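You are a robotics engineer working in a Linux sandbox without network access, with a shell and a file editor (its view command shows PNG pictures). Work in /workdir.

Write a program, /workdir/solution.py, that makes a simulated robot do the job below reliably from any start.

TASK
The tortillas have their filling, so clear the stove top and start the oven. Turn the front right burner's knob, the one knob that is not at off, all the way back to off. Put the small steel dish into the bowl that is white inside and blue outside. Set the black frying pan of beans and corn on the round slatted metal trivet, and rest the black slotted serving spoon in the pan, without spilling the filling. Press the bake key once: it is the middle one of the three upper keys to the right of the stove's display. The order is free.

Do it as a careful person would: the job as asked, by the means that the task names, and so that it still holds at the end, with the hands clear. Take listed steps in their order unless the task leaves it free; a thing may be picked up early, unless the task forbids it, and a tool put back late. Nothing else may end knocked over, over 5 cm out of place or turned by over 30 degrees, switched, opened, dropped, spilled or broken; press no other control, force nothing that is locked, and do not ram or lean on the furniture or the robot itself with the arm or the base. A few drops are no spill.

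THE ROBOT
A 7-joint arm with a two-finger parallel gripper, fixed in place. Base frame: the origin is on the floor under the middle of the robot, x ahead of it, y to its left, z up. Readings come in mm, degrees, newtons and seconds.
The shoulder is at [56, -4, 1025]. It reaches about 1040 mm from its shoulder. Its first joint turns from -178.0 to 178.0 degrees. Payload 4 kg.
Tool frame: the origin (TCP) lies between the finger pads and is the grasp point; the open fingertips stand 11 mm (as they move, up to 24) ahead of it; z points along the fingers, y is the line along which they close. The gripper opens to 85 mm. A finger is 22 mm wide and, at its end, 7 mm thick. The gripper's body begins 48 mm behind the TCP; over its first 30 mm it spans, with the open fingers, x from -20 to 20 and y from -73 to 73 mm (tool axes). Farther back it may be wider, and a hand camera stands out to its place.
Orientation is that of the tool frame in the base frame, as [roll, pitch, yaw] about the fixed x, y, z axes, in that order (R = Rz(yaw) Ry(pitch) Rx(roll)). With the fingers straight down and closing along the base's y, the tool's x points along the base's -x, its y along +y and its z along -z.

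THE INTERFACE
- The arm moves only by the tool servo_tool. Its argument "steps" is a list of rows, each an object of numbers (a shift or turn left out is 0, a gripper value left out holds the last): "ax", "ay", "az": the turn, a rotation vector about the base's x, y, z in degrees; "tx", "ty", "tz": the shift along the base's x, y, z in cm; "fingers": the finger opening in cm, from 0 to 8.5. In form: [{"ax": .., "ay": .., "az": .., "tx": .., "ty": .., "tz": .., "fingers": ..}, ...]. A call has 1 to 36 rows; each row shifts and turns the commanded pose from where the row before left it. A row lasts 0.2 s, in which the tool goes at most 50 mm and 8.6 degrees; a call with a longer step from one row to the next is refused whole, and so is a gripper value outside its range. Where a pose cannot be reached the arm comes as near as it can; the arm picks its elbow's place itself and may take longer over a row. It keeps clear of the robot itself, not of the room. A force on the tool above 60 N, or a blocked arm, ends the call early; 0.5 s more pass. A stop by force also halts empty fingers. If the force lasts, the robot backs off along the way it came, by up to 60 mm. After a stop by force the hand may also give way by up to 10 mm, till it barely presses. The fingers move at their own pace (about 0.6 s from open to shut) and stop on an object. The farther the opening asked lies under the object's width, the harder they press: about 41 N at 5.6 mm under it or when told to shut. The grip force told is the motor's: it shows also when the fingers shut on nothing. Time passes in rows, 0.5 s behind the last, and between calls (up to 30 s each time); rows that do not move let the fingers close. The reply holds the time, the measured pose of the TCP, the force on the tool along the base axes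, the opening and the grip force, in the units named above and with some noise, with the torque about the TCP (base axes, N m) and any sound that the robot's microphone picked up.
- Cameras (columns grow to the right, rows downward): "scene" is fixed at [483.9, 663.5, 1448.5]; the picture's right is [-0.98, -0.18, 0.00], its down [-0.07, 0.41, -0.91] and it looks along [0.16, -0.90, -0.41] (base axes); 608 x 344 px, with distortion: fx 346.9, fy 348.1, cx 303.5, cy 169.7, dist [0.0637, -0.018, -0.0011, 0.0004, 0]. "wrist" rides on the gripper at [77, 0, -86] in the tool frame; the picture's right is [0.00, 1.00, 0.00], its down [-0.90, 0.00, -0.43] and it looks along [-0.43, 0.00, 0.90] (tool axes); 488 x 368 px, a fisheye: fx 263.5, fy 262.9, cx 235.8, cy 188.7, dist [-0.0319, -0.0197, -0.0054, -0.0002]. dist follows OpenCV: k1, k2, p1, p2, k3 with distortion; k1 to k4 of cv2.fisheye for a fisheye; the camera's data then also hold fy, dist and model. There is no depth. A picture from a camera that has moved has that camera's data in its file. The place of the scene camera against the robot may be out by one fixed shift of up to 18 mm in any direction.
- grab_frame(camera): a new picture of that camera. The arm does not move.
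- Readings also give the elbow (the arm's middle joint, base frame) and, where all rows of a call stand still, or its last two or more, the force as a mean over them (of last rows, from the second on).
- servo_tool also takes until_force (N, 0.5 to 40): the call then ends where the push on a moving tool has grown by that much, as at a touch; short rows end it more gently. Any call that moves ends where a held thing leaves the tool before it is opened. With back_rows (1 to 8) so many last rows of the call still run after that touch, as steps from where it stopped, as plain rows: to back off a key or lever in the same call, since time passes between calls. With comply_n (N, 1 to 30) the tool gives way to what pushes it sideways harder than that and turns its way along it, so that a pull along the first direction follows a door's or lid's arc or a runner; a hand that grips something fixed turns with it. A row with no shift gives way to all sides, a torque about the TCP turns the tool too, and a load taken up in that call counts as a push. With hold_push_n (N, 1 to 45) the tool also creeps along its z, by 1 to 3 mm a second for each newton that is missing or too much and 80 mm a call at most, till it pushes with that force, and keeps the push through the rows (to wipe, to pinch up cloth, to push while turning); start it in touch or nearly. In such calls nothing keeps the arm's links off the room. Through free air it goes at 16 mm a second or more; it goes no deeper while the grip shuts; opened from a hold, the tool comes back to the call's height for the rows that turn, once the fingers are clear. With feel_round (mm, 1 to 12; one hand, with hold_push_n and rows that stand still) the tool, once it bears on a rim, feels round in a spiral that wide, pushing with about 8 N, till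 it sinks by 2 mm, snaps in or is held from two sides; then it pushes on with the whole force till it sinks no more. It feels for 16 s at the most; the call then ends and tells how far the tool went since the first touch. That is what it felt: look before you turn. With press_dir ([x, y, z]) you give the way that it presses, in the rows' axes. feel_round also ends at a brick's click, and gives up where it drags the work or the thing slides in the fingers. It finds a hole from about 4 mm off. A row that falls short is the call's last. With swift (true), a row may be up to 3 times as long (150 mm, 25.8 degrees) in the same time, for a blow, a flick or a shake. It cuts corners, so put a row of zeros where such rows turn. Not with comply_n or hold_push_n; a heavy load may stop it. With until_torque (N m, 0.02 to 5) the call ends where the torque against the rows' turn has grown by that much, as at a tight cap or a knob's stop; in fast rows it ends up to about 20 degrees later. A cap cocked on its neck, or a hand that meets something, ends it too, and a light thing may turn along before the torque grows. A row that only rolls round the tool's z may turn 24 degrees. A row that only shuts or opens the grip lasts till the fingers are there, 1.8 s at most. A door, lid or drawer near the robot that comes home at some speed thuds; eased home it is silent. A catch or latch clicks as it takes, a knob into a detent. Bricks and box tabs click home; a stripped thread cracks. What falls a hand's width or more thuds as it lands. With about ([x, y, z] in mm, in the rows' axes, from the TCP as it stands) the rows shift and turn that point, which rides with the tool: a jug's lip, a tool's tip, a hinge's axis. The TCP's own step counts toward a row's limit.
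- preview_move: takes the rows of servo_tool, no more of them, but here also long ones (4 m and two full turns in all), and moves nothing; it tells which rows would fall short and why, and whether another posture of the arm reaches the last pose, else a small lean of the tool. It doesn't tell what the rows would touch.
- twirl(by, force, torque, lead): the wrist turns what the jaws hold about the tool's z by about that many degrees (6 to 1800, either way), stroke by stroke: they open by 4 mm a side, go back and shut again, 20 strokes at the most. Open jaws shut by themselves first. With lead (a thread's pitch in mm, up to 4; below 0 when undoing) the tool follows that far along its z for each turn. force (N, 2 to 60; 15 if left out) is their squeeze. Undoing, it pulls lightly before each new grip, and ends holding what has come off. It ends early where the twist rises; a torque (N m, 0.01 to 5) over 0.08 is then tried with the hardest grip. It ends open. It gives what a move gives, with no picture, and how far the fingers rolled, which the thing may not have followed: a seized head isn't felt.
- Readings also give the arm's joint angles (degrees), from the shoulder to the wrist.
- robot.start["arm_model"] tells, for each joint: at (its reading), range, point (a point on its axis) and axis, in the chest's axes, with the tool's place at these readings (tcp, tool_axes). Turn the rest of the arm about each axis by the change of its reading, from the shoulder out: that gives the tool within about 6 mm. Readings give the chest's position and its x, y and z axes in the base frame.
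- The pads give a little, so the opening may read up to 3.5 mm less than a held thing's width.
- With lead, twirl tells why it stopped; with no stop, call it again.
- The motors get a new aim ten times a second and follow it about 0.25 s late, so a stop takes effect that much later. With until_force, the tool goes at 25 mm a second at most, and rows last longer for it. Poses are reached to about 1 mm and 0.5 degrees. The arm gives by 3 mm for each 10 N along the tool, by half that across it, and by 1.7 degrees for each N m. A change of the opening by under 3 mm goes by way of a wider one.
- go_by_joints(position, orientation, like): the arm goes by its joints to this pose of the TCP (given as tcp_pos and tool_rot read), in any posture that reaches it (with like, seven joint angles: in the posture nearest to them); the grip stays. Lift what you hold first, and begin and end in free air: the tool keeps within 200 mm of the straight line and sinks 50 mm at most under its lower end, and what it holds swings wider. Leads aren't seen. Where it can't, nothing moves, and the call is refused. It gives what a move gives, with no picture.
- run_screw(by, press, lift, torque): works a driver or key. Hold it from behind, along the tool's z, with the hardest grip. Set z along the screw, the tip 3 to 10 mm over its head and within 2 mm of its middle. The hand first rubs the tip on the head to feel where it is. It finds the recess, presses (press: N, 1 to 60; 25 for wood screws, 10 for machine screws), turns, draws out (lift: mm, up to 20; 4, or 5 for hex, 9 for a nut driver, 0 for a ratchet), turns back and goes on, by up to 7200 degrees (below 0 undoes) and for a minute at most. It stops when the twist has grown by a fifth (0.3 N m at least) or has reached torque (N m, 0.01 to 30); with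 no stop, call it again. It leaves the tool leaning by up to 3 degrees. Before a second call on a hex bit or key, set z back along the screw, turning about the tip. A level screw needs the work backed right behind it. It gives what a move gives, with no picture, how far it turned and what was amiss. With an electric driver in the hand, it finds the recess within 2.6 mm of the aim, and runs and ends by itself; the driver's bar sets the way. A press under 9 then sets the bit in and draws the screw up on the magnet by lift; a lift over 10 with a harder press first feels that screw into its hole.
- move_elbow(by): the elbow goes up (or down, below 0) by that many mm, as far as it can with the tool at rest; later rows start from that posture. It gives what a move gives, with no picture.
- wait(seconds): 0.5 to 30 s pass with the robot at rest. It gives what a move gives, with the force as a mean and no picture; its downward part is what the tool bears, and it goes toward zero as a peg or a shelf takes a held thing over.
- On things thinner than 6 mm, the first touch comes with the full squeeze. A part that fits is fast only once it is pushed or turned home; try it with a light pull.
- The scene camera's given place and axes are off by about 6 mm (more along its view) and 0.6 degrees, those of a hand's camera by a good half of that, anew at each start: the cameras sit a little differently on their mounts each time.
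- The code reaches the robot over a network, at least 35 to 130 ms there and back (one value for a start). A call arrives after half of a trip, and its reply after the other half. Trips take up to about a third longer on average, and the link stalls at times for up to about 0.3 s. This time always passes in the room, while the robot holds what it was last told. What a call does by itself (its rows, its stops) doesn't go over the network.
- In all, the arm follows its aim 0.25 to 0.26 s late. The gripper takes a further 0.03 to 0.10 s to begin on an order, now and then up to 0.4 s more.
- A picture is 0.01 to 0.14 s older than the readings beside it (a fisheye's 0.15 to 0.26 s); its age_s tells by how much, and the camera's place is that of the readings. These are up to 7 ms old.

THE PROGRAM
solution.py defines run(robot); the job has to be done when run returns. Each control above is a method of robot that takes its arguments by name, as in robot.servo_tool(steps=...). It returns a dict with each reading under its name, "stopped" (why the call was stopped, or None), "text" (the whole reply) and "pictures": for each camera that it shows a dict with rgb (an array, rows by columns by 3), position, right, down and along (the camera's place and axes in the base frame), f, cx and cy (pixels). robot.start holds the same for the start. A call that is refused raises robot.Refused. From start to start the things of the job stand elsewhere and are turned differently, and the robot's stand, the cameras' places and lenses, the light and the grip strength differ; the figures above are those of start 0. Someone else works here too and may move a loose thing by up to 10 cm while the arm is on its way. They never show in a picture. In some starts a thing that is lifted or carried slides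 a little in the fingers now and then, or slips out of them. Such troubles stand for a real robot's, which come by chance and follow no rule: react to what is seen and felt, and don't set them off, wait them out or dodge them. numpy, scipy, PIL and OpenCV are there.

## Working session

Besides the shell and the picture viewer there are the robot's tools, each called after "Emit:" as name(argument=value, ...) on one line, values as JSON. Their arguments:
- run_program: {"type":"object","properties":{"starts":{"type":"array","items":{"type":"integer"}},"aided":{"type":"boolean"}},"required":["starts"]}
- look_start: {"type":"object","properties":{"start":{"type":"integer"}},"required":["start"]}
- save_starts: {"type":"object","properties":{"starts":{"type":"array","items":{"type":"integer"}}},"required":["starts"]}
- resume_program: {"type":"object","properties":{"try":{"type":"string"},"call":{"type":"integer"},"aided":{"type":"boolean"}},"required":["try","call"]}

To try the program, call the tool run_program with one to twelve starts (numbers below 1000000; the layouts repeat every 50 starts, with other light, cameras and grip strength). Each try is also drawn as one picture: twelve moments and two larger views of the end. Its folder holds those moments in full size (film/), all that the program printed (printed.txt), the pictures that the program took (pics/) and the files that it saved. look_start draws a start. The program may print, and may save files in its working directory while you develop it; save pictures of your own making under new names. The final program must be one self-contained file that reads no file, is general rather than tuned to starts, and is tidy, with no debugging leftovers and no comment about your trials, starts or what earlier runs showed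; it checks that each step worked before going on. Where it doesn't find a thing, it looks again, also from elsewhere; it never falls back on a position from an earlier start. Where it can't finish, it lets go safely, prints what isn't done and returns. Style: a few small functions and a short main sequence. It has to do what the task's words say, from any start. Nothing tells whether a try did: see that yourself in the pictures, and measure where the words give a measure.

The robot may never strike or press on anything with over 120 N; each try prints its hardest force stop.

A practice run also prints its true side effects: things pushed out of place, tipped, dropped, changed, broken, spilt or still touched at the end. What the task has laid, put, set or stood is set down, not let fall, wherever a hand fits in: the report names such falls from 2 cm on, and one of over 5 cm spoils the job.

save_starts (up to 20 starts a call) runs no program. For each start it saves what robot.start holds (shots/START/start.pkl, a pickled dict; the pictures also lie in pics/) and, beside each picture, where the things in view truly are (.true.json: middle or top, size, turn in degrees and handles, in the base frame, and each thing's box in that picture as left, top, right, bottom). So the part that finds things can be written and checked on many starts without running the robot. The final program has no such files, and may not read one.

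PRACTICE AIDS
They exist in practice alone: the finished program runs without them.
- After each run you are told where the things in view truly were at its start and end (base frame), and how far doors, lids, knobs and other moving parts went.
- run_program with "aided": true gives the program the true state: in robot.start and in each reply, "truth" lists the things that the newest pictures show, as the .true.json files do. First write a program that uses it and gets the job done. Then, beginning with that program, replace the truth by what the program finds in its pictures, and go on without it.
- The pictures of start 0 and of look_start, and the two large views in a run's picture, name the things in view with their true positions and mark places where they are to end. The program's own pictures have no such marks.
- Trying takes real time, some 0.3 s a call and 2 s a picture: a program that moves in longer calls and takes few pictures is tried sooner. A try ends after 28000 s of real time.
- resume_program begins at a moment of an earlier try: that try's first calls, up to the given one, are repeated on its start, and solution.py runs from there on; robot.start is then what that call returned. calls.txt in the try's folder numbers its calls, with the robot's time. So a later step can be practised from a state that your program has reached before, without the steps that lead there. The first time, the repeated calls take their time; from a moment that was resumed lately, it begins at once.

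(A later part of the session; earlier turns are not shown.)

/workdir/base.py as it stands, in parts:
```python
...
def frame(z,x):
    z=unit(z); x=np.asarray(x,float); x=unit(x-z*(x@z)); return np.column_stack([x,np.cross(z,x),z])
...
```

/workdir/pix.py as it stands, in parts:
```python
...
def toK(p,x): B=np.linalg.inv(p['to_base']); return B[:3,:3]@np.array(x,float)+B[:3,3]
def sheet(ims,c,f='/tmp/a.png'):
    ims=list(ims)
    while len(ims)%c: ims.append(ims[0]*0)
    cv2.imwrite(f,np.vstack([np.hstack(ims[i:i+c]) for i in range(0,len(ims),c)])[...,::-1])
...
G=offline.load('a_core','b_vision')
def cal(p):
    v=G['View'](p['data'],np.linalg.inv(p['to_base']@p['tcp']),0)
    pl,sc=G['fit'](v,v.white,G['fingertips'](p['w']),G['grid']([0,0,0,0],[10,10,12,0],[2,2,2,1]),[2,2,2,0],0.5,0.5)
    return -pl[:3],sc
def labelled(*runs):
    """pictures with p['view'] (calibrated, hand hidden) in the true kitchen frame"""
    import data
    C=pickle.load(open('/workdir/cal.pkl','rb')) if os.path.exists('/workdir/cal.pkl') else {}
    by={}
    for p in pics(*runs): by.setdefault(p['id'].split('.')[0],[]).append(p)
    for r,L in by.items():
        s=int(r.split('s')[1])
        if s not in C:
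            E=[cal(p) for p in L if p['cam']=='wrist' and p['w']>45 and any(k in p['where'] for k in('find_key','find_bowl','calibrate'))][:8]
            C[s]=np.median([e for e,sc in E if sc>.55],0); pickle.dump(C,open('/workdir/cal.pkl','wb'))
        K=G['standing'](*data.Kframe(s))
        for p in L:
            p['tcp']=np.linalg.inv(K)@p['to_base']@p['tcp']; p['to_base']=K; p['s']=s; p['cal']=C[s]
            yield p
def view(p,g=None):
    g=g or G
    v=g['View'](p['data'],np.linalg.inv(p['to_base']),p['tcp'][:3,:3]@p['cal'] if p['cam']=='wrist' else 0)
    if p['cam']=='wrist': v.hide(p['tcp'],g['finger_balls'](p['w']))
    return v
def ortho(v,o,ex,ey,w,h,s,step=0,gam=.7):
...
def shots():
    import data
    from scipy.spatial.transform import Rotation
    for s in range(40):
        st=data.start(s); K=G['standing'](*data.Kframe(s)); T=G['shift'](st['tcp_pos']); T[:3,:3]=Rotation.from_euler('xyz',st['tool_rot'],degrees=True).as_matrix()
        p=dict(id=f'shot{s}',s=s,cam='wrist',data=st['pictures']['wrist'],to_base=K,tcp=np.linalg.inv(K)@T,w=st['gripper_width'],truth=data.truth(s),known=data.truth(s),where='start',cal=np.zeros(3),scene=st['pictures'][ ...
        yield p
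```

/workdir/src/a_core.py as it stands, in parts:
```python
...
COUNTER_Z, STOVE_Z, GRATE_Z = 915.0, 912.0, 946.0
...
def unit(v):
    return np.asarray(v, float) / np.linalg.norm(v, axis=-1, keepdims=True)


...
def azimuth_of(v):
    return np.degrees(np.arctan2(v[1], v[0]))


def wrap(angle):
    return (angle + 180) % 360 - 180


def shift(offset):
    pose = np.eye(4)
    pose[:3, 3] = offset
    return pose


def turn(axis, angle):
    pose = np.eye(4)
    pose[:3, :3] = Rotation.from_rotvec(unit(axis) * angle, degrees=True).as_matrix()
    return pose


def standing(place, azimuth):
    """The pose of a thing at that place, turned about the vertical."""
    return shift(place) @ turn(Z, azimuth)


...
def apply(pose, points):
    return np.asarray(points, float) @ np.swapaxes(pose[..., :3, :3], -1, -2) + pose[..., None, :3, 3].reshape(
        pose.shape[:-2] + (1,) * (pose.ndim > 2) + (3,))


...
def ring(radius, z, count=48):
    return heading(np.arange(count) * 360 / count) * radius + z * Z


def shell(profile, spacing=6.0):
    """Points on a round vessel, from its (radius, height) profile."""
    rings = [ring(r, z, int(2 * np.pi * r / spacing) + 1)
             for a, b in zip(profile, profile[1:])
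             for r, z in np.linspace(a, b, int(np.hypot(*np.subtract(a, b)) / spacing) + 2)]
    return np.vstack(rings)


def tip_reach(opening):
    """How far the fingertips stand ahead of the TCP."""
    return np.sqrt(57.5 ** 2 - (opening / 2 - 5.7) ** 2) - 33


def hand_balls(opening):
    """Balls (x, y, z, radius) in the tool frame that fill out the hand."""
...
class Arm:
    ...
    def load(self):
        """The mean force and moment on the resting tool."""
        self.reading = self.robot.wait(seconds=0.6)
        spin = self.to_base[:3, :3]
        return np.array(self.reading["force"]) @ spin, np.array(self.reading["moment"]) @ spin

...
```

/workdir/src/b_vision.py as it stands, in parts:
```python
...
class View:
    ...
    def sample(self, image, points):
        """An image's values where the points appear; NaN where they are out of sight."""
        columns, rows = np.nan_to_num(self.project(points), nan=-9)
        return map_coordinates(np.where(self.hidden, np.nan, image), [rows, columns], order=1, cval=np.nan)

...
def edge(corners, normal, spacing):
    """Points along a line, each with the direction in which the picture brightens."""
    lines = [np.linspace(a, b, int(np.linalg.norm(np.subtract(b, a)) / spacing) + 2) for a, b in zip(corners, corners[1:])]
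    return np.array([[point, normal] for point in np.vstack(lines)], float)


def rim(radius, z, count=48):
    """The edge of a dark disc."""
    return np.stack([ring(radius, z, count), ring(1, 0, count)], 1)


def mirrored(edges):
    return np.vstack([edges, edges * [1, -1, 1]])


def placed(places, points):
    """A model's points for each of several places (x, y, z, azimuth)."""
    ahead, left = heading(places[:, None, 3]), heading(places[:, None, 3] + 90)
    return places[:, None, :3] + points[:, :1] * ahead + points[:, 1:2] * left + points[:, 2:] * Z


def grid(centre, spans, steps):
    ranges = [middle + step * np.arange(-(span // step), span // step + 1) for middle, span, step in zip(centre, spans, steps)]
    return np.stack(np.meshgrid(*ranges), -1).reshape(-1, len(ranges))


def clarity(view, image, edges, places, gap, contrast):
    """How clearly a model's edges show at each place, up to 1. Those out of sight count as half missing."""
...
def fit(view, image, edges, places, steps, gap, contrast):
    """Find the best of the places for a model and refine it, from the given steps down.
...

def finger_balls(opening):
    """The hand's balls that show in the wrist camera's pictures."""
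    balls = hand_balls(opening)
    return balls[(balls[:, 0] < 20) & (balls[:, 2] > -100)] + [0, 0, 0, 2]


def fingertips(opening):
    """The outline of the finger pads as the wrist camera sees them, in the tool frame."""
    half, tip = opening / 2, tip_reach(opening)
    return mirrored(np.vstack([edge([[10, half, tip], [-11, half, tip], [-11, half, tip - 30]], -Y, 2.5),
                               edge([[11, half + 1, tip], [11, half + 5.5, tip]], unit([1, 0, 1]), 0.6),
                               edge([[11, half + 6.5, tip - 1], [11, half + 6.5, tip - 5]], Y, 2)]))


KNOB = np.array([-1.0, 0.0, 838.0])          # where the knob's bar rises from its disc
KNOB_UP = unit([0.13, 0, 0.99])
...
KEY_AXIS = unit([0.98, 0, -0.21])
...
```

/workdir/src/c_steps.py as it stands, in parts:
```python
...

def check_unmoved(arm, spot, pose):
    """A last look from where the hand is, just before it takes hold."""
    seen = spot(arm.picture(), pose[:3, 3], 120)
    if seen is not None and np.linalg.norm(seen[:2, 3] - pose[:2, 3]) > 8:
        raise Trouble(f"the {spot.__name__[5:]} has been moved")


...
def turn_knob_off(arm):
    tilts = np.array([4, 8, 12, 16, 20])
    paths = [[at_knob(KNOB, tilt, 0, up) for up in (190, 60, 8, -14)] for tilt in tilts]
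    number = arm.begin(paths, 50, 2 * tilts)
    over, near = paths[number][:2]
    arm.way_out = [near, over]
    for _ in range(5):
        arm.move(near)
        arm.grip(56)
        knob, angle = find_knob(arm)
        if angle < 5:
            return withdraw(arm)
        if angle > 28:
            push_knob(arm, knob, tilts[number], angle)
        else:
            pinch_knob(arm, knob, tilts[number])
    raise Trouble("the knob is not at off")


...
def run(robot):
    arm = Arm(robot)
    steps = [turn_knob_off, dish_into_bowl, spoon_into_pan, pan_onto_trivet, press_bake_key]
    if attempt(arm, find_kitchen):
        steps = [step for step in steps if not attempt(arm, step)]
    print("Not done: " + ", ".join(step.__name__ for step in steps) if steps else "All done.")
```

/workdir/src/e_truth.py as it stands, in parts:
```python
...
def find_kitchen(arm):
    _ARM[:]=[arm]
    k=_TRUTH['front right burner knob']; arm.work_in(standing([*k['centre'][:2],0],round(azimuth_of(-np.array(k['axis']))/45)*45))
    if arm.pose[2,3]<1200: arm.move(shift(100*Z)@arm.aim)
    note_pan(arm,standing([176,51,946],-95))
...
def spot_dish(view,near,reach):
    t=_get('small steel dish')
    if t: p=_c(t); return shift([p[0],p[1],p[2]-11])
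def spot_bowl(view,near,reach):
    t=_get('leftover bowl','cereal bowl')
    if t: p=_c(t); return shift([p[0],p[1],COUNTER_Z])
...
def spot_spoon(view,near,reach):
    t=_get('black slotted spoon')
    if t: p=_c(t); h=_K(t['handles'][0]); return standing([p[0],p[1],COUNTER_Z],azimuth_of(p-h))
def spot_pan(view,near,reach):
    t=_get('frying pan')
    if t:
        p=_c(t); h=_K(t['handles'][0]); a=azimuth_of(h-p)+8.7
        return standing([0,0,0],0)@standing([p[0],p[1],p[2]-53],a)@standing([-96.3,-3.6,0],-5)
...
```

```bash
cd /workdir && cat > t.py <<'E'
from pix import *
globals().update(G)
A=[p for p in labelled('022','016') if p['cam']=='wrist' and p['truth']]
last=None
for p in A:
    if 'trivet' not in p['truth'] or 'carry' in p['where']: continue
    c=toK(p,p['truth']['trivet']['centre']); v=view(p); d=c-v.position
    if np.linalg.norm(d)>480: continue
    pl,sc=fit(v,v.white,rim(90,13),grid([*c[:2],915,0],[12,12,12,0],[4,4,4,1]),[4,4,4,0],1.5,.5)
    if sc<.6: continue
    R=p['tcp'][:3,:3]; e=pl[:3]-[*c[:2],915]
    print(p['id'],'cal',p['cal'],'err K',e,'err tool',e@R,'dir tool',d@R,'%.2f'%sc)
E
python3 t.py | awk 'NR%2==0' | head -50
```

```text
022s13.37 cal [ 3.6 -0.3 -3.4] err K [ 1.6 -2.8 -1.1] err tool [2.7 0.5 2. ] dir tool [-90.3   0.1 279.7] 0.82
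022s15.28 cal [3.2 2.4 0.7] err K [ 2.4 -2.4 -0.5] err tool [ 2.8 -1.2  1.4] dir tool [-90.9  -4.  275.4] 0.87
022s23.27 cal [2.2 2.1 1.5] err K [ 2.5 -1.2 -1.2] err tool [ 2.  -1.3  1.9] dir tool [-96.1  10.2 372.3] 0.84
022s23.31 cal [2.2 2.1 1.5] err K [ 2.1 -1.4 -1.4] err tool [ 1.8 -0.9  2. ] dir tool [-94.    9.7 373.1] 0.83
022s23.35 cal [2.2 2.1 1.5] err K [ 2.2 -1.8 -1.1] err tool [ 2.3 -0.8  1.9] dir tool [-93.9  10.6 373.5] 0.83
022s23.39 cal [2.2 2.1 1.5] err K [ 2.8 -1.8 -0.9] err tool [ 2.6 -1.2  1.8] dir tool [-95.   11.5 372.8] 0.83
022s25.27 cal [-1.8 -3.4  5.3] err K [ 2.8 -2.  -2.4] err tool [2.5 0.6 3.3] dir tool [-85.5   2.9 271.7] 0.77
022s25.31 cal [-1.8 -3.4  5.3] err K [ 2.4 -2.  -2.2] err tool [2.2 0.8 3.1] dir tool [-85.8   2.4 271.6] 0.81
022s25.35 cal [-1.8 -3.4  5.3] err K [ 2.6 -1.9 -2.4] err tool [2.3 0.6 3.2] dir tool [-85.8   3.  271.3] 0.81
022s25.39 cal [-1.8 -3.4  5.3] err K [ 2.4 -1.1 -2.6] err tool [1.7 0.  3.3] dir tool [-85.5   2.6 271.6] 0.82
022s30.27 cal [3.7 5.4 0.9] err K [ 3.4 -0.4 -1.5] err tool [ 2.6 -1.2  2.4] dir tool [-89.7  -5.9 275.8] 0.84
022s30.31 cal [3.7 5.4 0.9] err K [ 3.  -0.8 -1.1] err tool [ 2.5 -0.7  2. ] dir tool [-91.3  -5.4 275.7] 0.87
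022s30.35 cal [3.7 5.4 0.9] err K [ 3.  -0.6 -0.8] err tool [ 2.6 -0.8  1.6] dir tool [-90.1  -6.5 275.9] 0.87
022s30.39 cal [3.7 5.4 0.9] err K [ 3.1 -0.6 -0.9] err tool [ 2.7 -0.9  1.8] dir tool [-91.5  -6.2 276.2] 0.87
022s6.34 cal [-2.6  2.2  3.2] err K [ 1.8 -1.9 -0.5] err tool [ 2.3 -0.4  1.2] dir tool [-84.   -1.7 274.1] 0.81
016s23.27 cal [2.2 2.1 1.5] err K [ 2.8 -0.9 -1.4] err tool [ 1.8 -1.7  2. ] dir tool [-94.5  11.  373. ] 0.83
016s23.31 cal [2.2 2.1 1.5] err K [ 2.9 -1.2 -2. ] err tool [ 2.  -1.6  2.7] dir tool [-94.    9.4 373.2] 0.83
016s23.35 cal [2.2 2.1 1.5] err K [ 2.5 -1.4 -0.9] err tool [ 2.2 -1.2  1.6] dir tool [-96.   10.  373.4] 0.84
016s23.39 cal [2.2 2.1 1.5] err K [ 2.8 -1.2 -1.6] err tool [ 2.  -1.5  2.3] dir tool [-96.5  10.2 372.6] 0.83
016s3.27 cal [-2.8  0.7  3.8] err K [ 2.6 -0.1 -3.5] err tool [ 0.6 -1.9  3.9] dir tool [-92.1  -5.4 369.7] 0.72
016s7.26 cal [ 5.6  0.8 -4.2] err K [ 3.2  2.  -2.8] err tool [-0.3 -3.8  2.8] dir tool [-163.6  -38.8  357.5] 0.77
```

```bash
cd /workdir && cat > t.py <<'E'
from pix import *
globals().update(G)
C=pickle.load(open('cal.pkl','rb')); R_=[]
for p in shots():
    e0,s0=cal(p)
    c=toK(p,p['truth']['trivet']['centre']); v=view(p); d=c-v.position
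    pl,sc=fit(v,v.white,rim(90,13),grid([*c[:2],915,0],[12,12,12,0],[4,4,4,1]),[4,4,4,0],1.5,.5)
    R=p['tcp'][:3,:3]; e=pl[:3]-[*c[:2],915]
    if sc>.6 and s0>.45: print(p['id'],'cal85',e0,'%.2f'%s0,C.get(p['s'],''),'raw err tool',e@R,'after',e@R+e0,'K',e+R@e0,'dir',(d@R).round(),'%.2f'%sc); R_.append([*e0,*(e@R),*(e@R+e0)])
print(np.mean(R_,0),np.std(R_,0))
E
python3 t.py
```

```text
shot7 cal85 [ 5.6  1.1 -6.4] 0.54 [ 5.6  0.8 -4.2] raw err tool [-4.3 -6.1  7.6] after [ 1.3 -5.   1.2] K [-4.4 -2.6 -1.2] dir [-283.   56.  441.] 0.66
shot13 cal85 [ 1.9 -1.2 -4.9] 0.69 [ 3.6 -0.3 -3.4] raw err tool [-1.1  1.1  4.9] after [ 0.8 -0.  -0.1] K [-0.6  0.5  0.1] dir [-149.   40.  290.] 0.81
shot31 cal85 [ 2.8 -2.8  0.6] 0.64  raw err tool [-0.9  2.3 -2.5] after [ 1.9 -0.5 -1.9] K [-1.7  1.   1.9] dir [-330.  -20.  441.] 0.62
shot32 cal85 [-2.3 -1.4  3.7] 0.68  raw err tool [ 4.1  0.5 -6.4] after [ 1.8 -0.8 -2.7] K [-1.8  0.6  2.7] dir [-198.  -16.  290.] 0.73
shot36 cal85 [ 12.6   6.7 -15.7] 0.48  raw err tool [-2.4 -2.6  4.8] after [ 10.3   4.1 -10.9] K [-10.3   4.1  10.9] dir [-211. -163.  441.] 0.61
[ 4.1  0.5 -4.5 -0.9 -0.9  1.7  3.2 -0.5 -2.9] [4.9 3.3 6.7 2.8 3.  5.2 3.6 2.9 4.2]
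```

```bash
cd /workdir && python3 - <<'E'
p='/workdir/src/b_vision.py'; s=open(p).read()
a=s.index('def fingertips'); b=s.index('KNOB = ')
s=s[:a]+'''def fingertips(opening):
    """The outline of the finger pads as the wrist camera sees them, in the tool frame."""
    half, tip = opening / 2, tip_reach(opening) - 1
    return mirrored(np.vstack([edge([[7.7, half, tip], [-13.3, half, tip], [-13.3, half, tip - 30]], -Y, 2.5),
                               edge([[8.7, half + 1, tip], [8.7, half + 5.5, tip]], unit([1, 0, 1]), 0.6),
                               edge([[8.7, half + 6.5, tip - 1], [8.7, half + 6.5, tip - 5]], Y, 2)]))


'''+s[b:]
open(p,'w').write(s)
E
rm cal.pkl; cat > t.py <<'E'
from pix import *
globals().update(G)
A=[p for p in labelled('022','016','012') if p['cam']=='wrist']
seen=set(); K=[]; N=[]
up=np.cross(KEY_AXIS,Y)
for p in A:
    r=p['id'].split('.')[0]
    if 'find_key' in p['where'] and r not in seen:
        seen.add(r); K.append(ortho(view(p),[589,230,1143],-Y,-up,700,260,.25,gam=1).astype(float))
    if 'find_knob' in p['where'] and p['known']['front right burner knob']['now']>89: N.append(p)
print(len(K),len(N))
def gridded(im,s,step):
    im=np.ascontiguousarray(im.astype(np.uint8)); h,w=im.shape[:2]
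    for k in range(-60,61):
        a=int(round(k*step/s+(w-1)/2)); b=int(round(k*step/s+(h-1)/2))
        if k%2==0: cv2.putText(im,str(k*step),(a-10,h-4),0,0.3,(255,0,0)); cv2.putText(im,str(k*step),(2,b+3),0,0.3,(255,0,0))
        for j in range(-60,61): cv2.circle(im,(a,int(round(j*step/s+(h-1)/2))),1,(0,255,0) if k and j else (255,0,0),-1)
    return im
ax=np.array([-.99,0,.13]); o=np.array([0,0,838.])
out=[gridded(np.mean(K,0),.25,10),gridded(K[0],.25,10)]
for d in (-13,13):
    M=[ortho(view(p),o+d*ax+30*Y,-Y,-KNOB_UP,700,390,.25,gam=1).astype(float) for p in N]
    out.append(gridded(np.mean(M,0),.25,10))
sheet([np.vstack([np.hstack(out[:2]),np.hstack(out[2:])])],1)
print([ (view(p).position).round() for p in N])
t=[p for p in A if 'find_key' in p['where']][0]
print([(n,toK(t,v['centre']),v.get('size')) for n,v in t['truth'].items() if 'key' in n]); print(N[0]['truth']['front right burner knob'])
E
python3 t.py
```

```text
13 12
[array([-118.,    1., 1004.]), array([-118.,    3.,  999.]), array([-123.,    2.,  992.]), array([-120.,   -3.,  988.]), array([-118.,    6., 1000.]), array([-120.,    2.,  993.]), array([-123.,    2.,  991.]), array([-118.,    2.,  992.]), array([-127.,    1.,  997.]), array([-101.,   -2., 1001.]), array([-106.,    2., 1000.]), array([-103.,    2.,  992.])]
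[('bake key', array([ 589. ,  190.2, 1144. ]), None), ('broil key', array([ 589. ,  164.8, 1145. ]), None), ('off key', array([ 582.7,  186.7, 1115. ]), None), ('up arrow key', array([ 589. ,  215.7, 1143. ]), None), ('down arrow key', array([ 582.7,  212.1, 1114. ]), None), ('key lock key', array([ 582.7,  162.6, 1116. ]), None), ('oven light key', array([ 589. ,  317.5, 1145. ]), None), ('keep warm key', array([ 583.4,  316.1, 1115. ]), None), ('timer key', array([ 589. ,  341.5, 1144. ]), None), ('clock key', array([ 582.7,  339.4, 1114. ]), None)]
{'name': 'front right burner knob', 'centre': [372.0, 82.0, 838.0], 'handles': [[363.0, 73.0, 839.0]], 'moves': 'turns', 'axis': [-0.7, -0.7, 0.13], 'pivot': [380.0, 90.0, 836.0], 'now': 90.0, 'shut_open': [0.0, 180.0]}
```

View /tmp/a.png

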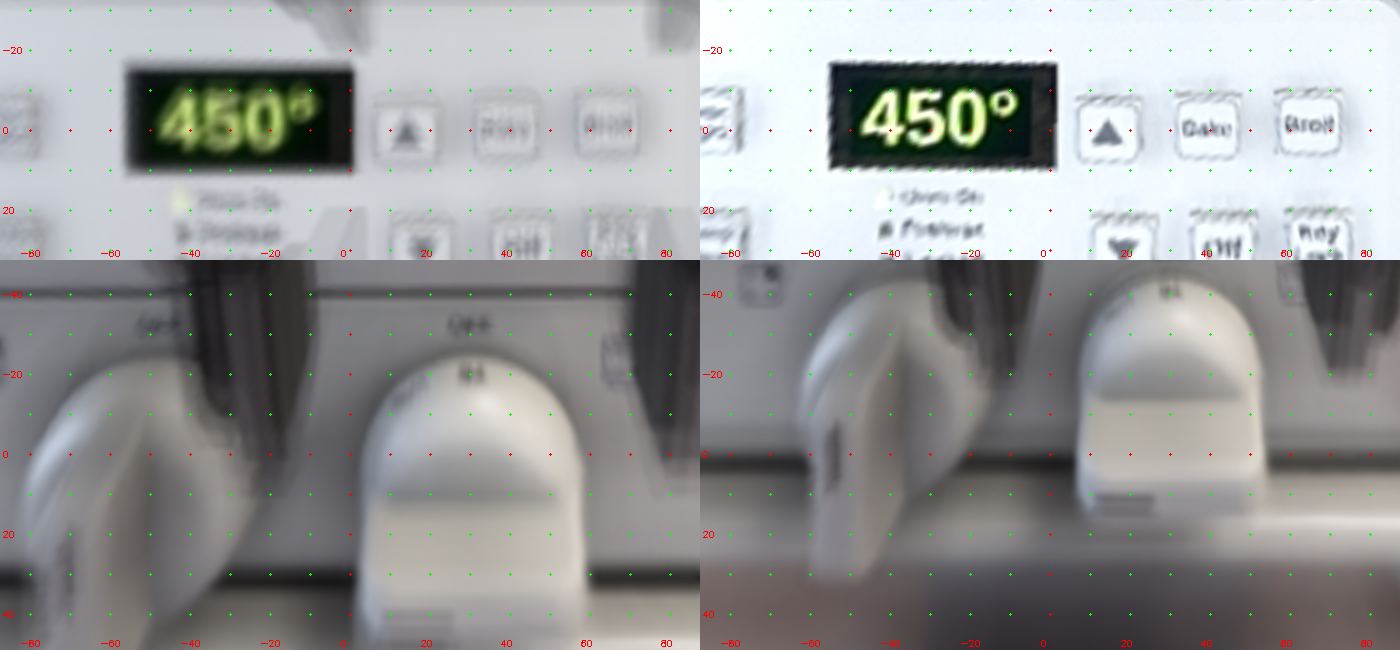

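```bash
cd /workdir && cat > t.py <<'E'
from pix import *
globals().update(G)
A=[p for p in labelled('022','023','016','012') if p['cam']=='wrist' and 'find_knob' in p['where']]
V=[(view(p),p['known']['front right burner knob']['now']) for p in A]; print(len(V))
ax=unit([-.99,0,.13]); up=unit([.13,0,.99]); o=np.array([0,0,838.])
def line(v,c,dr,n,w=2.2):
    P=c+np.linspace(-1,1,8)[:,None]*dr
    return np.nanmean(np.minimum(v.sample(v.white,P+w*n),v.sample(v.white,P-w*n))-v.sample(v.white,P))
res=[]
for d in np.arange(16,27,1.):
  for y in np.arange(-2,2.1,.5):
    s=[]
    for v,a in V:
        a=np.radians(a); r=np.cos(a)*up+np.sin(a)*Y; s.append(line(v,o+d*ax+y*Y+11*r,6*r,np.cross(ax,r)))
    res.append((np.mean(s),d,y))
print(sorted(res)[-3:])
res=[]
for y in np.arange(76,82,.5):
    res.append((np.mean([line(v,o+21*ax+y*Y+11*up,6*up,Y) for v,a in V]),y))
print(sorted(res)[-3:])
for r in np.arange(0,25,2.): print(r,'%.2f'%np.mean([line(v,o+21*ax+79*Y+r*up,.5*up,Y) for v,a in V]),end='; ')
print()
for nm,rng,half,w in (('seam',np.arange(36,45,.5),15,3),('gap',np.arange(-36,-26,.5),0,7),('off',np.arange(28,36,.5),4,4)):
    print(nm,sorted([(round(np.mean([line(v,o-13*ax+h*up+(0 if half else -45)*Y,(half or 10)*Y,up,w) for v,a in V]),2),h) for h in rng])[-3:])
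E
python3 t.py
```

```text
51
[(np.float32(0.22338803), np.float64(23.0), np.float64(-0.5)), (np.float32(0.23430383), np.float64(22.0), np.float64(0.0)), (np.float32(0.24772537), np.float64(23.0), np.float64(0.0))]
[(np.float32(0.09662611), np.float64(79.0)), (np.float32(0.18637021), np.float64(78.0)), (np.float32(0.18709043), np.float64(78.5))]
0.0 0.01; 2.0 0.08; 4.0 0.14; 6.0 0.13; 8.0 0.11; 10.0 0.12; 12.0 0.13; 14.0 0.11; 16.0 0.02; 18.0 -0.04; 20.0 -0.03; 22.0 -0.03; 24.0 -0.05; 
seam [(np.float32(0.27), np.float64(41.5)), (np.float32(0.32), np.float64(40.5)), (np.float32(0.33), np.float64(41.0))]
gap [(np.float32(0.88), np.float64(-30.0)), (np.float32(0.91), np.float64(-31.0)), (np.float32(0.91), np.float64(-30.5))]
off [(np.float32(0.09), np.float64(33.5)), (np.float32(0.11), np.float64(32.5)), (np.float32(0.12), np.float64(33.0))]
```

```bash
cd /workdir && python3 - <<'E'
p='/workdir/src/b_vision.py'; s=open(p).read()
a=s.index('def finger_balls')
s=s[:a].replace('''def mirrored(edges):
    return np.vstack([edges, edges * [1, -1, 1]])
''','''def mirrored(edges):
    return np.vstack([edges, edges * [1, -1, 1]])


def outline(profile, spacing):
    """The edge of a dark thing that lies along x, from its (x, half width, z) profile."""
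    return mirrored(np.vstack([edge([a, b], unit(np.cross(Z, np.subtract(b, a))), spacing)[1:]
                               for a, b in zip(profile, profile[1:])]))


def stripe(a, b, across, width, spacing):
    """Both edges of a dark line."""
    return np.vstack([edge([a + side * width / 2, b + side * width / 2], side, spacing) for side in (across, -across)])
''')+'''# ---------------------------------------------------------------- what the things look like

KNOB = np.array([0.0, 0.0, 838.0])           # where the knob's bar rises from its disc
KNOB_UP, KNOB_OUT = unit([0.13, 0, 0.99]), unit([-0.99, 0, 0.13])
KEY = np.array([588.0, 190.0, 1144.0])
KEY_AXIS = unit([0.98, 0, -0.21])
KEY_UP = np.cross(KEY_AXIS, Y)

# Vessels are (radius, height) profiles, handles are rows of balls (x, y, z, radius).
DISH_R, DISH_H = 42.0, 23.0
DISH = [(0, 0), (26, 0), (35, 10), (DISH_R, DISH_H)]
BOWL_R, BOWL_H = 72.0, 67.0
BOWL = [(0, 8), (27, 8), (44, 19), (57, 34), (66, 51), (BOWL_R, BOWL_H)]
TRIVET_R, TRIVET_H = 90.0, 18.0
PAN_R, PAN_H = 156.0, 49.5
PAN = [(0, 15), (115, 15), (140, 25), (PAN_R, PAN_H)]
HANDLE = np.array([[168, 0, 50, 10], [183, 0, 62, 10], [208, 0, 74, 12], [233, 0, 81, 13], [258, 0, 87, 14],
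                   [283, 0, 92, 15], [308, 0, 96, 16], [328, 0, 98, 16], [345, 0, 99, 14]], float)
SPOON = np.array([[-160, 0, 7, 12], [-130, 0, 12, 13], [-100, 0, 16, 13], [-70, 0, 21, 12], [-40, 0, 25, 8],
                  [-10, 0, 28, 7], [20, 0, 29, 7], [50, 0, 27, 7], [85, 0, 13, 14], [120, -25, 12, 16],
                  [120, 25, 12, 16], [155, 0, 12, 17]], float)
BURNER = np.array([180.0, 55.0, GRATE_Z])

HANDLE_EDGES = outline([[200, 13, 67], [258, 14.5, 84], [310, 16, 94], [345, 15, 95], [357, 5, 95]], 8)
SPOON_EDGES = outline([[-172, 3, 4], [-165, 11, 4], [-130, 13, 7], [-95, 12.5, 11], [-55, 10, 17], [-42, 6.5, 20],
                       [45, 6, 24], [66, 9, 18], [85, 26, 16], [105, 36.5, 16], [128, 40, 16], [150, 35, 16],
                       [165, 22, 17], [173, 2, 17]], 15)
STOVE_EDGES = np.vstack([
    edge([[-122, -135, 910], [-122, -800, 910]], X, 20),            # the counter's front
    edge([[-115, -124, 908], [500, -124, 908]], -Y, 25),            # its end at the stove
    edge([[60, 304, 959], [470, 304, 959]], -Y, 25),                # the baking sheet
    edge([[13, 350, 968], [13, 570, 968]], -X, 20),
    edge([[330, -58, 924], [490, -58, 924]], -Y, 25),               # the right grate
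    edge([[330, 173, 935], [490, 173, 935]], Y, 25)])
DISPLAY_EDGES = np.vstack([edge([middle - half, middle + half], normal, 3) for middle, half, normal in (
    (67.5 * Y + 15 * KEY_UP, 26 * Y, KEY_UP), (67.5 * Y - 11 * KEY_UP, 26 * Y, -KEY_UP),
    (39 * Y + 2 * KEY_UP, 11 * KEY_UP, -Y), (96 * Y + 2 * KEY_UP, 11 * KEY_UP, Y))])    # from the bake key
POINTER_EDGES = stripe(23 * KNOB_OUT + 6 * KNOB_UP, 23 * KNOB_OUT + 17 * KNOB_UP, Y, 2.4, 1)
PANEL_EDGES = np.vstack([                                           # round the knob: its neighbour and two seams
    POINTER_EDGES + [78.5 * Y, 0 * Y],
    stripe(-13 * KNOB_OUT + 41 * KNOB_UP - 16 * Y, -13 * KNOB_OUT + 41 * KNOB_UP + 16 * Y, KNOB_UP, 2.8, 4),
    stripe(-13 * KNOB_OUT - 30.5 * KNOB_UP - 60 * Y, -13 * KNOB_OUT - 30.5 * KNOB_UP - 35 * Y, KNOB_UP, 5, 4)])


def finger_balls(opening):
    """The hand's balls that show in the wrist camera's pictures."""
    balls = hand_balls(opening)
    return np.vstack([balls[(balls[:, 0] < 20) & (balls[:, 2] > -100)] + [0, 0, 0, 2], [0, 0, -70, 30]])


def fingertips(opening):
    """The outline of the finger pads as the wrist camera sees them, in the tool frame."""
    half, tip = opening / 2, tip_reach(opening) - 1
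    return mirrored(np.vstack([edge([[7.7, half, tip], [-13.3, half, tip], [-13.3, half, tip - 30]], -Y, 2.5),
                               edge([[8.7, half + 1, tip], [8.7, half + 5.5, tip]], unit([1, 0, 1]), 0.6),
                               edge([[8.7, half + 6.5, tip - 1], [8.7, half + 6.5, tip - 5]], Y, 2)]))


def note_pan(arm, pan):
    arm.things["pan"] = apply(pan, shell(PAN, 8))
    arm.things["handle"] = apply(pan, np.vstack([ball[:3] + ring(ball[3], z, 12) for ball in HANDLE for z in (-7, 7)]))


# ---------------------------------------------------------------- spotting things in a picture

def worktop(near, reach, step):
    """Places on the stove top and the counter."""
    places = grid([*near[:2], 0, 0], [reach, reach, 0, 0], [step, step, 1, 1])
    places[:, 2] = np.where(places[:, 1] > -122, STOVE_Z, COUNTER_Z)
    return places[(places[:, 0] > -122) & (places[:, 0] < 560) & (places[:, 1] > -1100) & (places[:, 1] < 620)]


def turned(places, step):
    return (places[:, None] + np.outer(np.arange(-180, 180, step), [0, 0, 0, 1])).reshape(-1, 4)


def pose_if_clear(place, score, least):
    return standing(place[:3], place[3]) if score > least else None


def spot_stove(view, near, reach, swing):
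    edges = STOVE_EDGES if reach < 100 else np.vstack([STOVE_EDGES, rim(PAN_R, PAN_H) + [BURNER, 0 * Z]])
    steps = [20, 20, 0, 3] if reach >= 100 else [5, 5, 0, 1]
    places = grid([*near[:2], 0, 0], [reach, reach, 0, swing], np.maximum(steps, 1))
    return pose_if_clear(*fit(view, view.white, edges, places, steps, 2.5, 0.5), 0.35)


def spot_dish(view, near, reach):
    bright = np.where(view.white > np.percentile(view.white, 90) - 1.1, view.white, np.nan)
    return pose_if_clear(*fit(view, bright, rim(DISH_R, DISH_H), worktop(near, reach, 5), [5, 5, 0, 0], 1.5, 0.1), 0.4)


def spot_bowl(view, near, reach):
    """Goes by the blue outside under the near half of its rim."""
    places = worktop(near, reach, 5)
    places[:, 3] = azimuth_of((view.position - places[:, :3]).T)
    edges = rim(BOWL_R - 1, BOWL_H, 72)
    return pose_if_clear(*fit(view, view.blue, edges[edges[:, 1, 0] > 0.15], places, [5, 5, 0, 0], 1.5, 0.2), 0.4)


def spot_trivet(view, near, reach):
    edges = rim(TRIVET_R, TRIVET_H - 6)
    return pose_if_clear(*fit(view, view.white, edges, worktop(near, reach, 6), [6, 6, 0, 0], 2, 0.5), 0.5)


def spot_spoon(view, near, reach):
    places = worktop(near, reach, 7)
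    darkest, brightest = (view.sample(spread(view.white, np.ones((size, size))), places[:, :3] + 22 * Z)
                          for spread, size in ((cv2.erode, 5), (cv2.dilate, 21)))
    places = turned(places[brightest - darkest > 0.8], 4)
    return pose_if_clear(*fit(view, view.white, SPOON_EDGES, places, [7, 7, 0, 4], 2, 0.5), 0.5)


def spot_pan(view, near, reach):
    places = worktop(near, reach, 10)
    places[:, 2] = np.where(places[:, 1] > -70, GRATE_Z, COUNTER_Z + TRIVET_H)
    place, _ = fit(view, view.white, rim(PAN_R, PAN_H), places, [10, 10, 0, 0], 4, 0.8)
    place, handle = fit(view, view.white, HANDLE_EDGES, turned(place[None], 1), [0, 0, 0, 1], 4, 0.8)
    edges = np.vstack([rim(PAN_R, PAN_H, 72), HANDLE_EDGES])
    place, score = fit(view, view.white, edges, place[None], [3, 3, 6, 1], 2, 0.8)
    return pose_if_clear(place, min(score, handle), 0.35)


def spot_key(view, reach):
    places = grid([*KEY, 0], [reach, reach, 10, 0], [4, 4, 4, 1])
    return pose_if_clear(*fit(view, view.white, DISPLAY_EDGES, places, [4, 4, 4, 0], 1, 0.8), 0.6)


def spot_knob(view):
    """The knob's place and how far it is turned from off, or None."""
    places = grid([*KNOB, 0], [12, 12, 0, 0], [1, 1, 1, 1])
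    place, score = fit(view, view.white, PANEL_EDGES, places, [1, 1, 0, 0], 1.2, 0.2)
    angles = np.arange(-10, 190, 0.5)
    scores = [clarity(view, view.white, apply(turn(KNOB_OUT, angle), POINTER_EDGES), place[None], 1.2, 0.3)[0]
              for angle in angles]
    return (place[:3], angles[np.argmax(scores)]) if min(score, max(scores)) > 0.25 else None


HOOK = np.array([258.0, 0.0, 87.0])
HOOKED, LOOSE, GIVE = 37.0, 62.0, 5.5
PAN_MIDDLE, PAN_WEIGHT = np.array([38.0, 0.0, 25.0]), 16.0
SPOON_GRIP = np.array([-10.0, 0.0, 28.0])
SPOON_AT_REST = shift([35, 0, 22]) @ turn(Y, 4) @ shift([-120, 0, 0])
DISH_PLACES = [[400, 250, 920], [200, 240, 920], [100, -300, 920], [100, -620, 920]]
SPOON_PLACES = [[200, -470, 920], [60, -400, 920], [150, -680, 920], [330, 100, 930]]
TRIVET_PLACES = [[30, -370, 920], [60, -570, 920]]
'''
open(p,'w').write(s)
E
cat > t.py <<'E'
from pix import *
import time,data
globals().update(G)
def pic(pl,sc,l): pic.sc=sc; return standing(pl[:3],pl[3])
G['pose_if_clear']=pic
for p in shots():
    K=p['to_base']; q=dict(p,to_base=np.eye(4),tcp=K@p['tcp']); v=view(q); t=time.time()
    T=G['spot_stove'](v,[400,0],400,90); d=np.linalg.inv(K)@T
    print(p['s'],d[:2,3].round(),'%.1f %.2f'%(azimuth_of(d[:3,0]),pic.sc),end=' | ')
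print(time.time()-t)
A=[p for p in labelled('022','023','016','012') if p['cam']=='wrist']
E=[]
for p in A:
    if 'find_knob' in p['where']:
        r=G['spot_knob'](view(p)); a=p['known']['front right burner knob']['now']
        if r is None: print(p['id'],None); continue
        E.append([*(r[0]-KNOB),r[1]-a,a])
E=np.array(E); print('knob',E.mean(0),E.std(0),np.abs(E).max(0)); print(E[:,3])
E=[]
for p in A:
    if 'find_key' in p['where'] and p['w']>40: E.append([*(G['spot_key'](view(p),20)[:3,3]-KEY),pic.sc*10])
E=np.array(E); print('key',E.mean(0),E.std(0),np.abs(E).max(0),E[:,3].min())
E
python3 t.py
```

```text
Still running in the background as job /tmp/bash_jobs.1000/1de2f793b9bd (pid 2482).
```

```bash
kill -- -$(cat /tmp/bash_jobs.1000/1de2f793b9bd/pid); cat /tmp/bash_jobs.1000/1de2f793b9bd/stdout; cd /workdir && cat > t2.py <<'E'
from pix import *
import time,cProfile,pstats
globals().update(G)
p=next(shots()); v=view(p); pl=grid([0,0,0,0],[200,200,0,30],[20,20,1,3]); print(len(pl),len(STOVE_EDGES))
cProfile.run('clarity(v,v.white,STOVE_EDGES,pl,20,.5)','/tmp/prof'); pstats.Stats('/tmp/prof').sort_stats('tottime').print_stats(8)
E
python3 t2.py | tail -18
```

```text
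0 [-1. -8.] 0.1 0.56 | 1 [-2.  3.] 0.5 0.49 | 2 [ 1. -8.] -0.2 0.55 | 3 [-8. -5.] -0.0 0.65 | 4 [-2.  4.] -0.4 0.58 | 5 [-4.  5.] -0.1 0.54 | 6 [-12.   4.] -0.6 0.38 | 7 [ -5. -13.] -0.6 0.43 | 8 [-8. -2.] -0.3 0.54 | 9 [-2. -4.] -0.3 0.49 | 10 [-1. -4.] 0.3 0.53 | 11 [ -5. -11.] 0.5 0.57 | 12 [-4. -2.] 0.0 0.51 | 13 [ 1. -7.] -0.0 0.44 | 14 [-5. -4.] 0.1 0.58 | 15 [ -1. -11.] 2.1 0.39 | 16 [-4. -5.] 0.1 0.68 | 17 [-1. -5.] 0.2 0.38 | 18 [4. 3.] -0.3 0.69 | 19 [6. 0.] -0.3 0.39 | 20 [-3. -2.] -0.7 0.62 | 21 [-9. -9.] 0.2 0.55 | 22 [ 5. -5.] -0.2 0.59 | 23 [-17. -10.] -0.1 0.30 | 24 [ 39. -65.] 24.1 0.23 | 25 [-2. -3.] -0.3 0.50 | 26 [-1.  1.] -0.2 0.48 | 27 [-1. -8.] 0.0 0.68 | 28 [-4. -1.] 0.2 0.57 | 29 [-4. -7.] 0.2 0.54 | 30 [  0. -13.] 0.4 0.55 | 31 [ 4. -5.] -0.2 0.57 | 32 [-0. -2.] -0.3 0.44 | 33 [ 1. -7.] 0.0 0.61 | 34 [ -1. -15.] 0.1 0.63 | 35 [-2. -6.] 0.4 0.39 | 36 [ 2. -8.] -0.4 0.53 | 37 [-9. -2.] -0.1 0.46 | 38 [ 2. -7.] 0.1 0.68 | 39 [-3. -6.] 0.3 0.55 | 11.989408254623413
knob [-0.2 -1.4  0.   2.7 34.2] [ 1.   0.7  0.   4.4 38.4] [ 2.   3.1  0.   8.6 90. ]
[-3.5  5.4  6.1 -4.   5.3  5.8 -1.   5.   6.2 -4.   8.2 -3.   4.4 -3.5  5.1  4.2 -4.5  5.6  5.9 -4.   5.2 -4.   8.6 -1.   4.7 -2.5  4.3  6.8 -3.   5.5  6.  -4.5  8.3 -2.   2.2  2.7  2.7  1.7  3.6
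 -2.5  7.1  8.1  7.6  8.1  7.8  7.6 -4.5  3.6  3.1  3.1  5.1]
key [ 4.2  1.3 -1.9  9.2] [2.2 0.8 2.9 0.2] [9.5 2.6 7.5 9.6] 8.674008351451945
Mon Dec 21 19:09:12 2026    /tmp/prof

         776 function calls in 1.071 seconds

   Ordered by: internal time
   List reduced from 78 to 8 due to restriction <8>

   ncalls  tottime  percall  cumtime  percall filename:lineno(function)
        6    0.375    0.063    0.375    0.063 {built-in method scipy.ndimage._nd_image.geometric_transform}
        6    0.270    0.045    0.276    0.046 sol:479(placed)
        6    0.254    0.042    0.323    0.054 sol:425(project)
        6    0.013    0.002    0.013    0.002 {method 'astype' of 'numpy.ndarray' objects}

bash: kill: (-2482) - No such process
```

```bash
cd /workdir && sed -i 's/POINTER_EDGES + \[78.5 \* Y/POINTER_EDGES + [77.2 * Y/; s/places = grid(\[\*KEY, 0\], \[reach, reach, 10, 0\], \[4, 4, 4, 1\])/places = grid([*KEY, 0], [reach, reach, 0, 0], [3, 3, 1, 1])/; s/DISPLAY_EDGES, places, \[4, 4, 4, 0\]/DISPLAY_EDGES, places, [3, 3, 0, 0]/' src/b_vision.py && cat > ev.py <<'E'
"""ev.py thing runs... : run a spotter on labelled pictures"""
from pix import *
import time,sys,data
globals().update(G)
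def pic(pl,sc,l): pic.sc=sc; pic.l=l; return standing(pl[:3],pl[3])
G['pose_if_clear']=pic
thing=sys.argv[1]; NAME=dict(dish='small steel dish',bowl='leftover bowl',trivet='trivet',spoon='black slotted spoon',pan='frying pan')[thing]
def true(p):
    t=(p['truth'] or {}).get(NAME) or p['known'].get(NAME)
    if not t: return None
    c=toK(p,t.get('centre',t.get('top'))); az=0
    if thing=='spoon': az=azimuth_of(c-toK(p,t['handles'][0]))
    if thing=='pan':
        a=t['yaw']-azimuth_of(p['to_base'][:3,0]); c=apply(standing(c,a),[-100,0,-53]); az=a-5.5
    return c,az
rows=[]; t0=time.time(); last=None
for p in labelled(*sys.argv[3:]):
    if p['cam']!='wrist' or 'look_at' not in p['where'] and 'check_un' not in p['where']: continue
    import re
    if not re.search(sys.argv[2],p['where']): continue
    key=(p['s'],*p['tcp'][:3,3].round(-1))
    if key in [r[-1] for r in rows]: continue
    tr=true(p); v=view(p)
    d=v.axes[2]; near=v.position+d*(930-v.position[2])/d[2]
    try: T=G['spot_'+thing](v,near,450)
    except Exception as e: print(p['id'],repr(e)); continue
    if T is None: continue
    e=np.append(T[:3,3]-tr[0],wrap(azimuth_of(T[:3,0])-tr[1])*(thing in('spoon','pan'))) if tr else np.full(4,999.)
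    c=tr[0] if tr else near; off=np.degrees(np.arccos(unit(c-v.position)@d)); slant=np.degrees(np.arccos(-unit(c-v.position)[2]))
    rows.append((p['id'],pic.sc,e,np.linalg.norm(c-v.position),off,slant,c,T[:3,3],key))
ok=[r for r in rows if np.linalg.norm(r[2][:2])<12 and abs(r[2][3])<8]; bad=[r for r in rows if not any(r is o for o in ok)]
print(thing,len(rows),'%.1fs each'%((time.time()-t0)/len(rows)),'limit',pic.l,'right',len(ok),'scores',np.percentile([r[1]*100 for r in ok],[0,10,25,50,100]))
E=np.array([r[2] for r in ok if r[1]>pic.l and r[3]<420]); print('close err mean',E.mean(0),'sd',E.std(0),'max',np.abs(E).max(0))
f=lambda r:'%s %.2f e%s d%.0f off%.0f sl%.0f true%s got%s'%(r[0],r[1],r[2].round(),*r[3:6],r[6].round(),r[7][:2].round())
print('worst false:'); [print(' ',f(r)) for r in sorted(bad,key=lambda r:-r[1])[:5]]
print('missed in view:'); [print(' ',f(r)) for r in sorted([r for r in rows if r[4]<28 and (r[1]<pic.l+.05 or any(r is b for b in bad))],key=lambda r:r[3])[:8]]
E
(python3 ev.py dish dish_into 022 016 012 > /tmp/e1; python3 ev.py bowl 'dish_into|spoon_into' 022 016 >> /tmp/e1) & (python3 ev.py trivet 'pan_onto|find_bowl' 022 016 > /tmp/e2; python3 ev.py pan 'find_pan' 022 023 >> /tmp/e2; python3 ev.py spoon 'spoon_into' 022 016 >> /tmp/e2); wait; cat /tmp/e1 /tmp/e2
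```

```text
Still running in the background as job /tmp/bash_jobs.1000/9186d3ab8d26 (pid 2632).
```

```bash
cat /tmp/e1 /tmp/e2; ps aux | grep ev.py | head
```

```text
dish 77 0.8s each limit 0.4 right 35 scores [39.3 48.7 53.2 76.6 89.7]
close err mean [  0.2   3.3 -12.    0. ] sd [3.6 2.7 0.  0. ] max [10.9  7.6 12.   0. ]
worst false:
  012s1.6 0.83 e[-211. -928.   -9.    0.] d960 off70 sl69 true[432. 256. 924.] got[ 221. -672.]
  022s25.2 0.83 e[-195. -984.   -9.    0.] d964 off66 sl65 true[385. 252. 924.] got[ 190. -732.]
  022s6.3 0.81 e[-254. -860.   -9.    0.] d953 off73 sl66 true[501. 237. 924.] got[ 247. -623.]
  022s13.3 0.80 e[-458. -802.   -9.    0.] d955 off72 sl66 true[501. 237. 924.] got[  44. -565.]
  016s3.3 0.77 e[ -21. -800.   -9.    0.] d935 off66 sl64 true[276. 264. 924.] got[ 255. -536.]
missed in view:
  022s25.8 0.73 e[ 193.  -19. -175.    0.] d150 off17 sl15 true[ -10. -712. 1090.] got[ 183. -731.]
  022s6.15 0.71 e[ 284. -135. -174.    0.] d153 off16 sl15 true[ -38. -486. 1089.] got[ 246. -621.]
  022s23.9 0.50 e[ 117.  141. -234.    0.] d155 off18 sl16 true[ 139. -690. 1149.] got[ 256. -549.]
  012s2.13 0.70 e[ 305.  185. -232.    0.] d156 off17 sl15 true[ -65. -736. 1147.] got[ 240. -551.]
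  016s3.9 0.64 e[ 182.   88. -208.    0.] d156 off17 sl12 true[  70. -613. 1123.] got[ 252. -525.]
  022s15.10 0.47 e[  32.  -27. -127.    0.] d158 off17 sl13 true[  45. -529. 1042.] got[  77. -556.]
  022s15.9 0.58 e[ 206.   71. -212.    0.] d158 off17 sl13 true[  36. -499. 1127.] got[ 242. -428.]
  022s30.9 0.74 e[ 201.  219. -111.    0.] d158 off19 sl25 true[  37. -783. 1026.] got[ 238. -564.]
bowl 107 0.6s each limit 0.4 right 27 scores [38.3 43.1 46.2 55.8 73.9]
close err mean [ 1.1  1.2 -8.   0. ] sd [2.2 1.  0.  0. ] max [5.4 3.  8.  0. ]
worst false:
  022s15.14 0.65 e[ 91. 671. -11.  -0.] d806 off56 sl53 true[  45. -635.  923.] got[136.  36.]
  022s23.14 0.56 e[284. 528.  -8.   0.] d865 off57 sl56 true[ 228. -742.  923.] got[ 513. -214.]
  022s30.19 0.55 e[490. 638.  -8.   0.] d993 off62 sl61 true[  29. -846.  923.] got[ 519. -208.]
  016s7.21 0.55 e[493. 645.  -8.   0.] d1024 off62 sl61 true[  15. -844.  923.] got[ 508. -198.]
  016s7.19 0.55 e[494. 645.  -8.   0.] d1025 off62 sl61 true[  15. -844.  923.] got[ 508. -199.]
missed in view:
  022s30.3 0.43 e[ 1.  0. -8. -0.] d247 off8 sl1 true[  29. -846.  923.] got[  30. -846.]
  016s3.4 0.33 e[266.  86.  -8.   0.] d287 off9 sl21 true[ 108. -747.  923.] got[ 374. -661.]
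  022s6.4 0.25 e[341. -80.  -8.   0.] d288 off9 sl11 true[  25. -555.  923.] got[ 366. -635.]
  022s23.4 0.29 e[189.  47.  -8.  -0.] d291 off8 sl0 true[ 228. -742.  923.] got[ 417. -695.]
  022s15.10 0.29 e[318.  -7.  -8.   0.] d291 off8 sl21 true[  45. -635.  923.] got[ 363. -642.]
  022s13.4 0.26 e[330.  92.  -8.   0.] d297 off9 sl31 true[  20. -761.  923.] got[ 349. -669.]
  022s25.8 0.22 e[368. 106.  -8.  -0.] d317 off9 sl11 true[   1. -803.  923.] got[ 369. -697.]
  022s6.15 0.23 e[350. -81.  -8.   0.] d320 off9 sl11 true[  25. -555.  923.] got[ 375. -636.]
trivet 79 0.5s each limit 0.5 right 42 scores [26.4 36.9 47.8 69.2 88.8]
close err mean [ 0.7  0.4 -9.   0. ] sd [0.6 1.4 0.  0. ] max [2.  3.9 9.  0. ]
worst false:
  022s25.25 0.38 e[229. 367. -12.   0.] d514 off34 sl40 true[ -15. -214.  924.] got[214. 153.]
  022s23.26 0.37 e[ 43. 836. -12.   0.] d616 off44 sl49 true[  35. -397.  924.] got[ 77. 440.]
  016s3.46 0.35 e[143.   8.  -9.   0.] d332 off8 sl30 true[  48. -385.  924.] got[ 191. -376.]
  016s7.45 0.35 e[105. 394. -12.   0.] d342 off7 sl29 true[  30. -312.  924.] got[135.  82.]
  016s3.44 0.35 e[-35. -70.  -9.   0.] d473 off8 sl10 true[  48. -385.  924.] got[  13. -455.]
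missed in view:
  016s3.46 0.35 e[143.   8.  -9.   0.] d332 off8 sl30 true[  48. -385.  924.] got[ 191. -376.]
  022s6.52 0.33 e[ 97. 398. -12.   0.] d333 off8 sl30 true[  36. -318.  924.] got[133.  80.]
  022s15.46 0.34 e[127. -63.  -9.   0.] d338 off7 sl29 true[   5. -301.  924.] got[ 132. -364.]
  022s13.55 0.35 e[ 92. 307. -12.   0.] d342 off8 sl29 true[  37. -230.  924.] got[129.  77.]
  016s7.45 0.35 e[105. 394. -12.   0.] d342 off7 sl29 true[  30. -312.  924.] got[135.  82.]
  016s3.45 0.33 e[97. 47. -9.  0.] d384 off9 sl1 true[  48. -385.  924.] got[ 145. -338.]
  022s6.51 0.34 e[ 67. -58.  -9.   0.] d384 off9 sl2 true[  36. -318.  924.] got[ 103. -376.]
  022s15.45 0.33 e[343. 294. -12.   0.] d388 off9 sl1 true[   5. -301.  924.] got[348.  -7.]
pan 37 0.7s each limit 0.35 right 37 scores [43.  64.1 73.6 79.5 90.4]
close err mean [ 0.3 -2.1 -2.4 -0. ] sd [1.3 0.8 1.2 0.3] max [2.5 3.6 4.9 0.4]
worst false:
missed in view:
agent     2670  0.0  0.0   4320  2664 ?        S    19:20   0:00 grep ev.py
```

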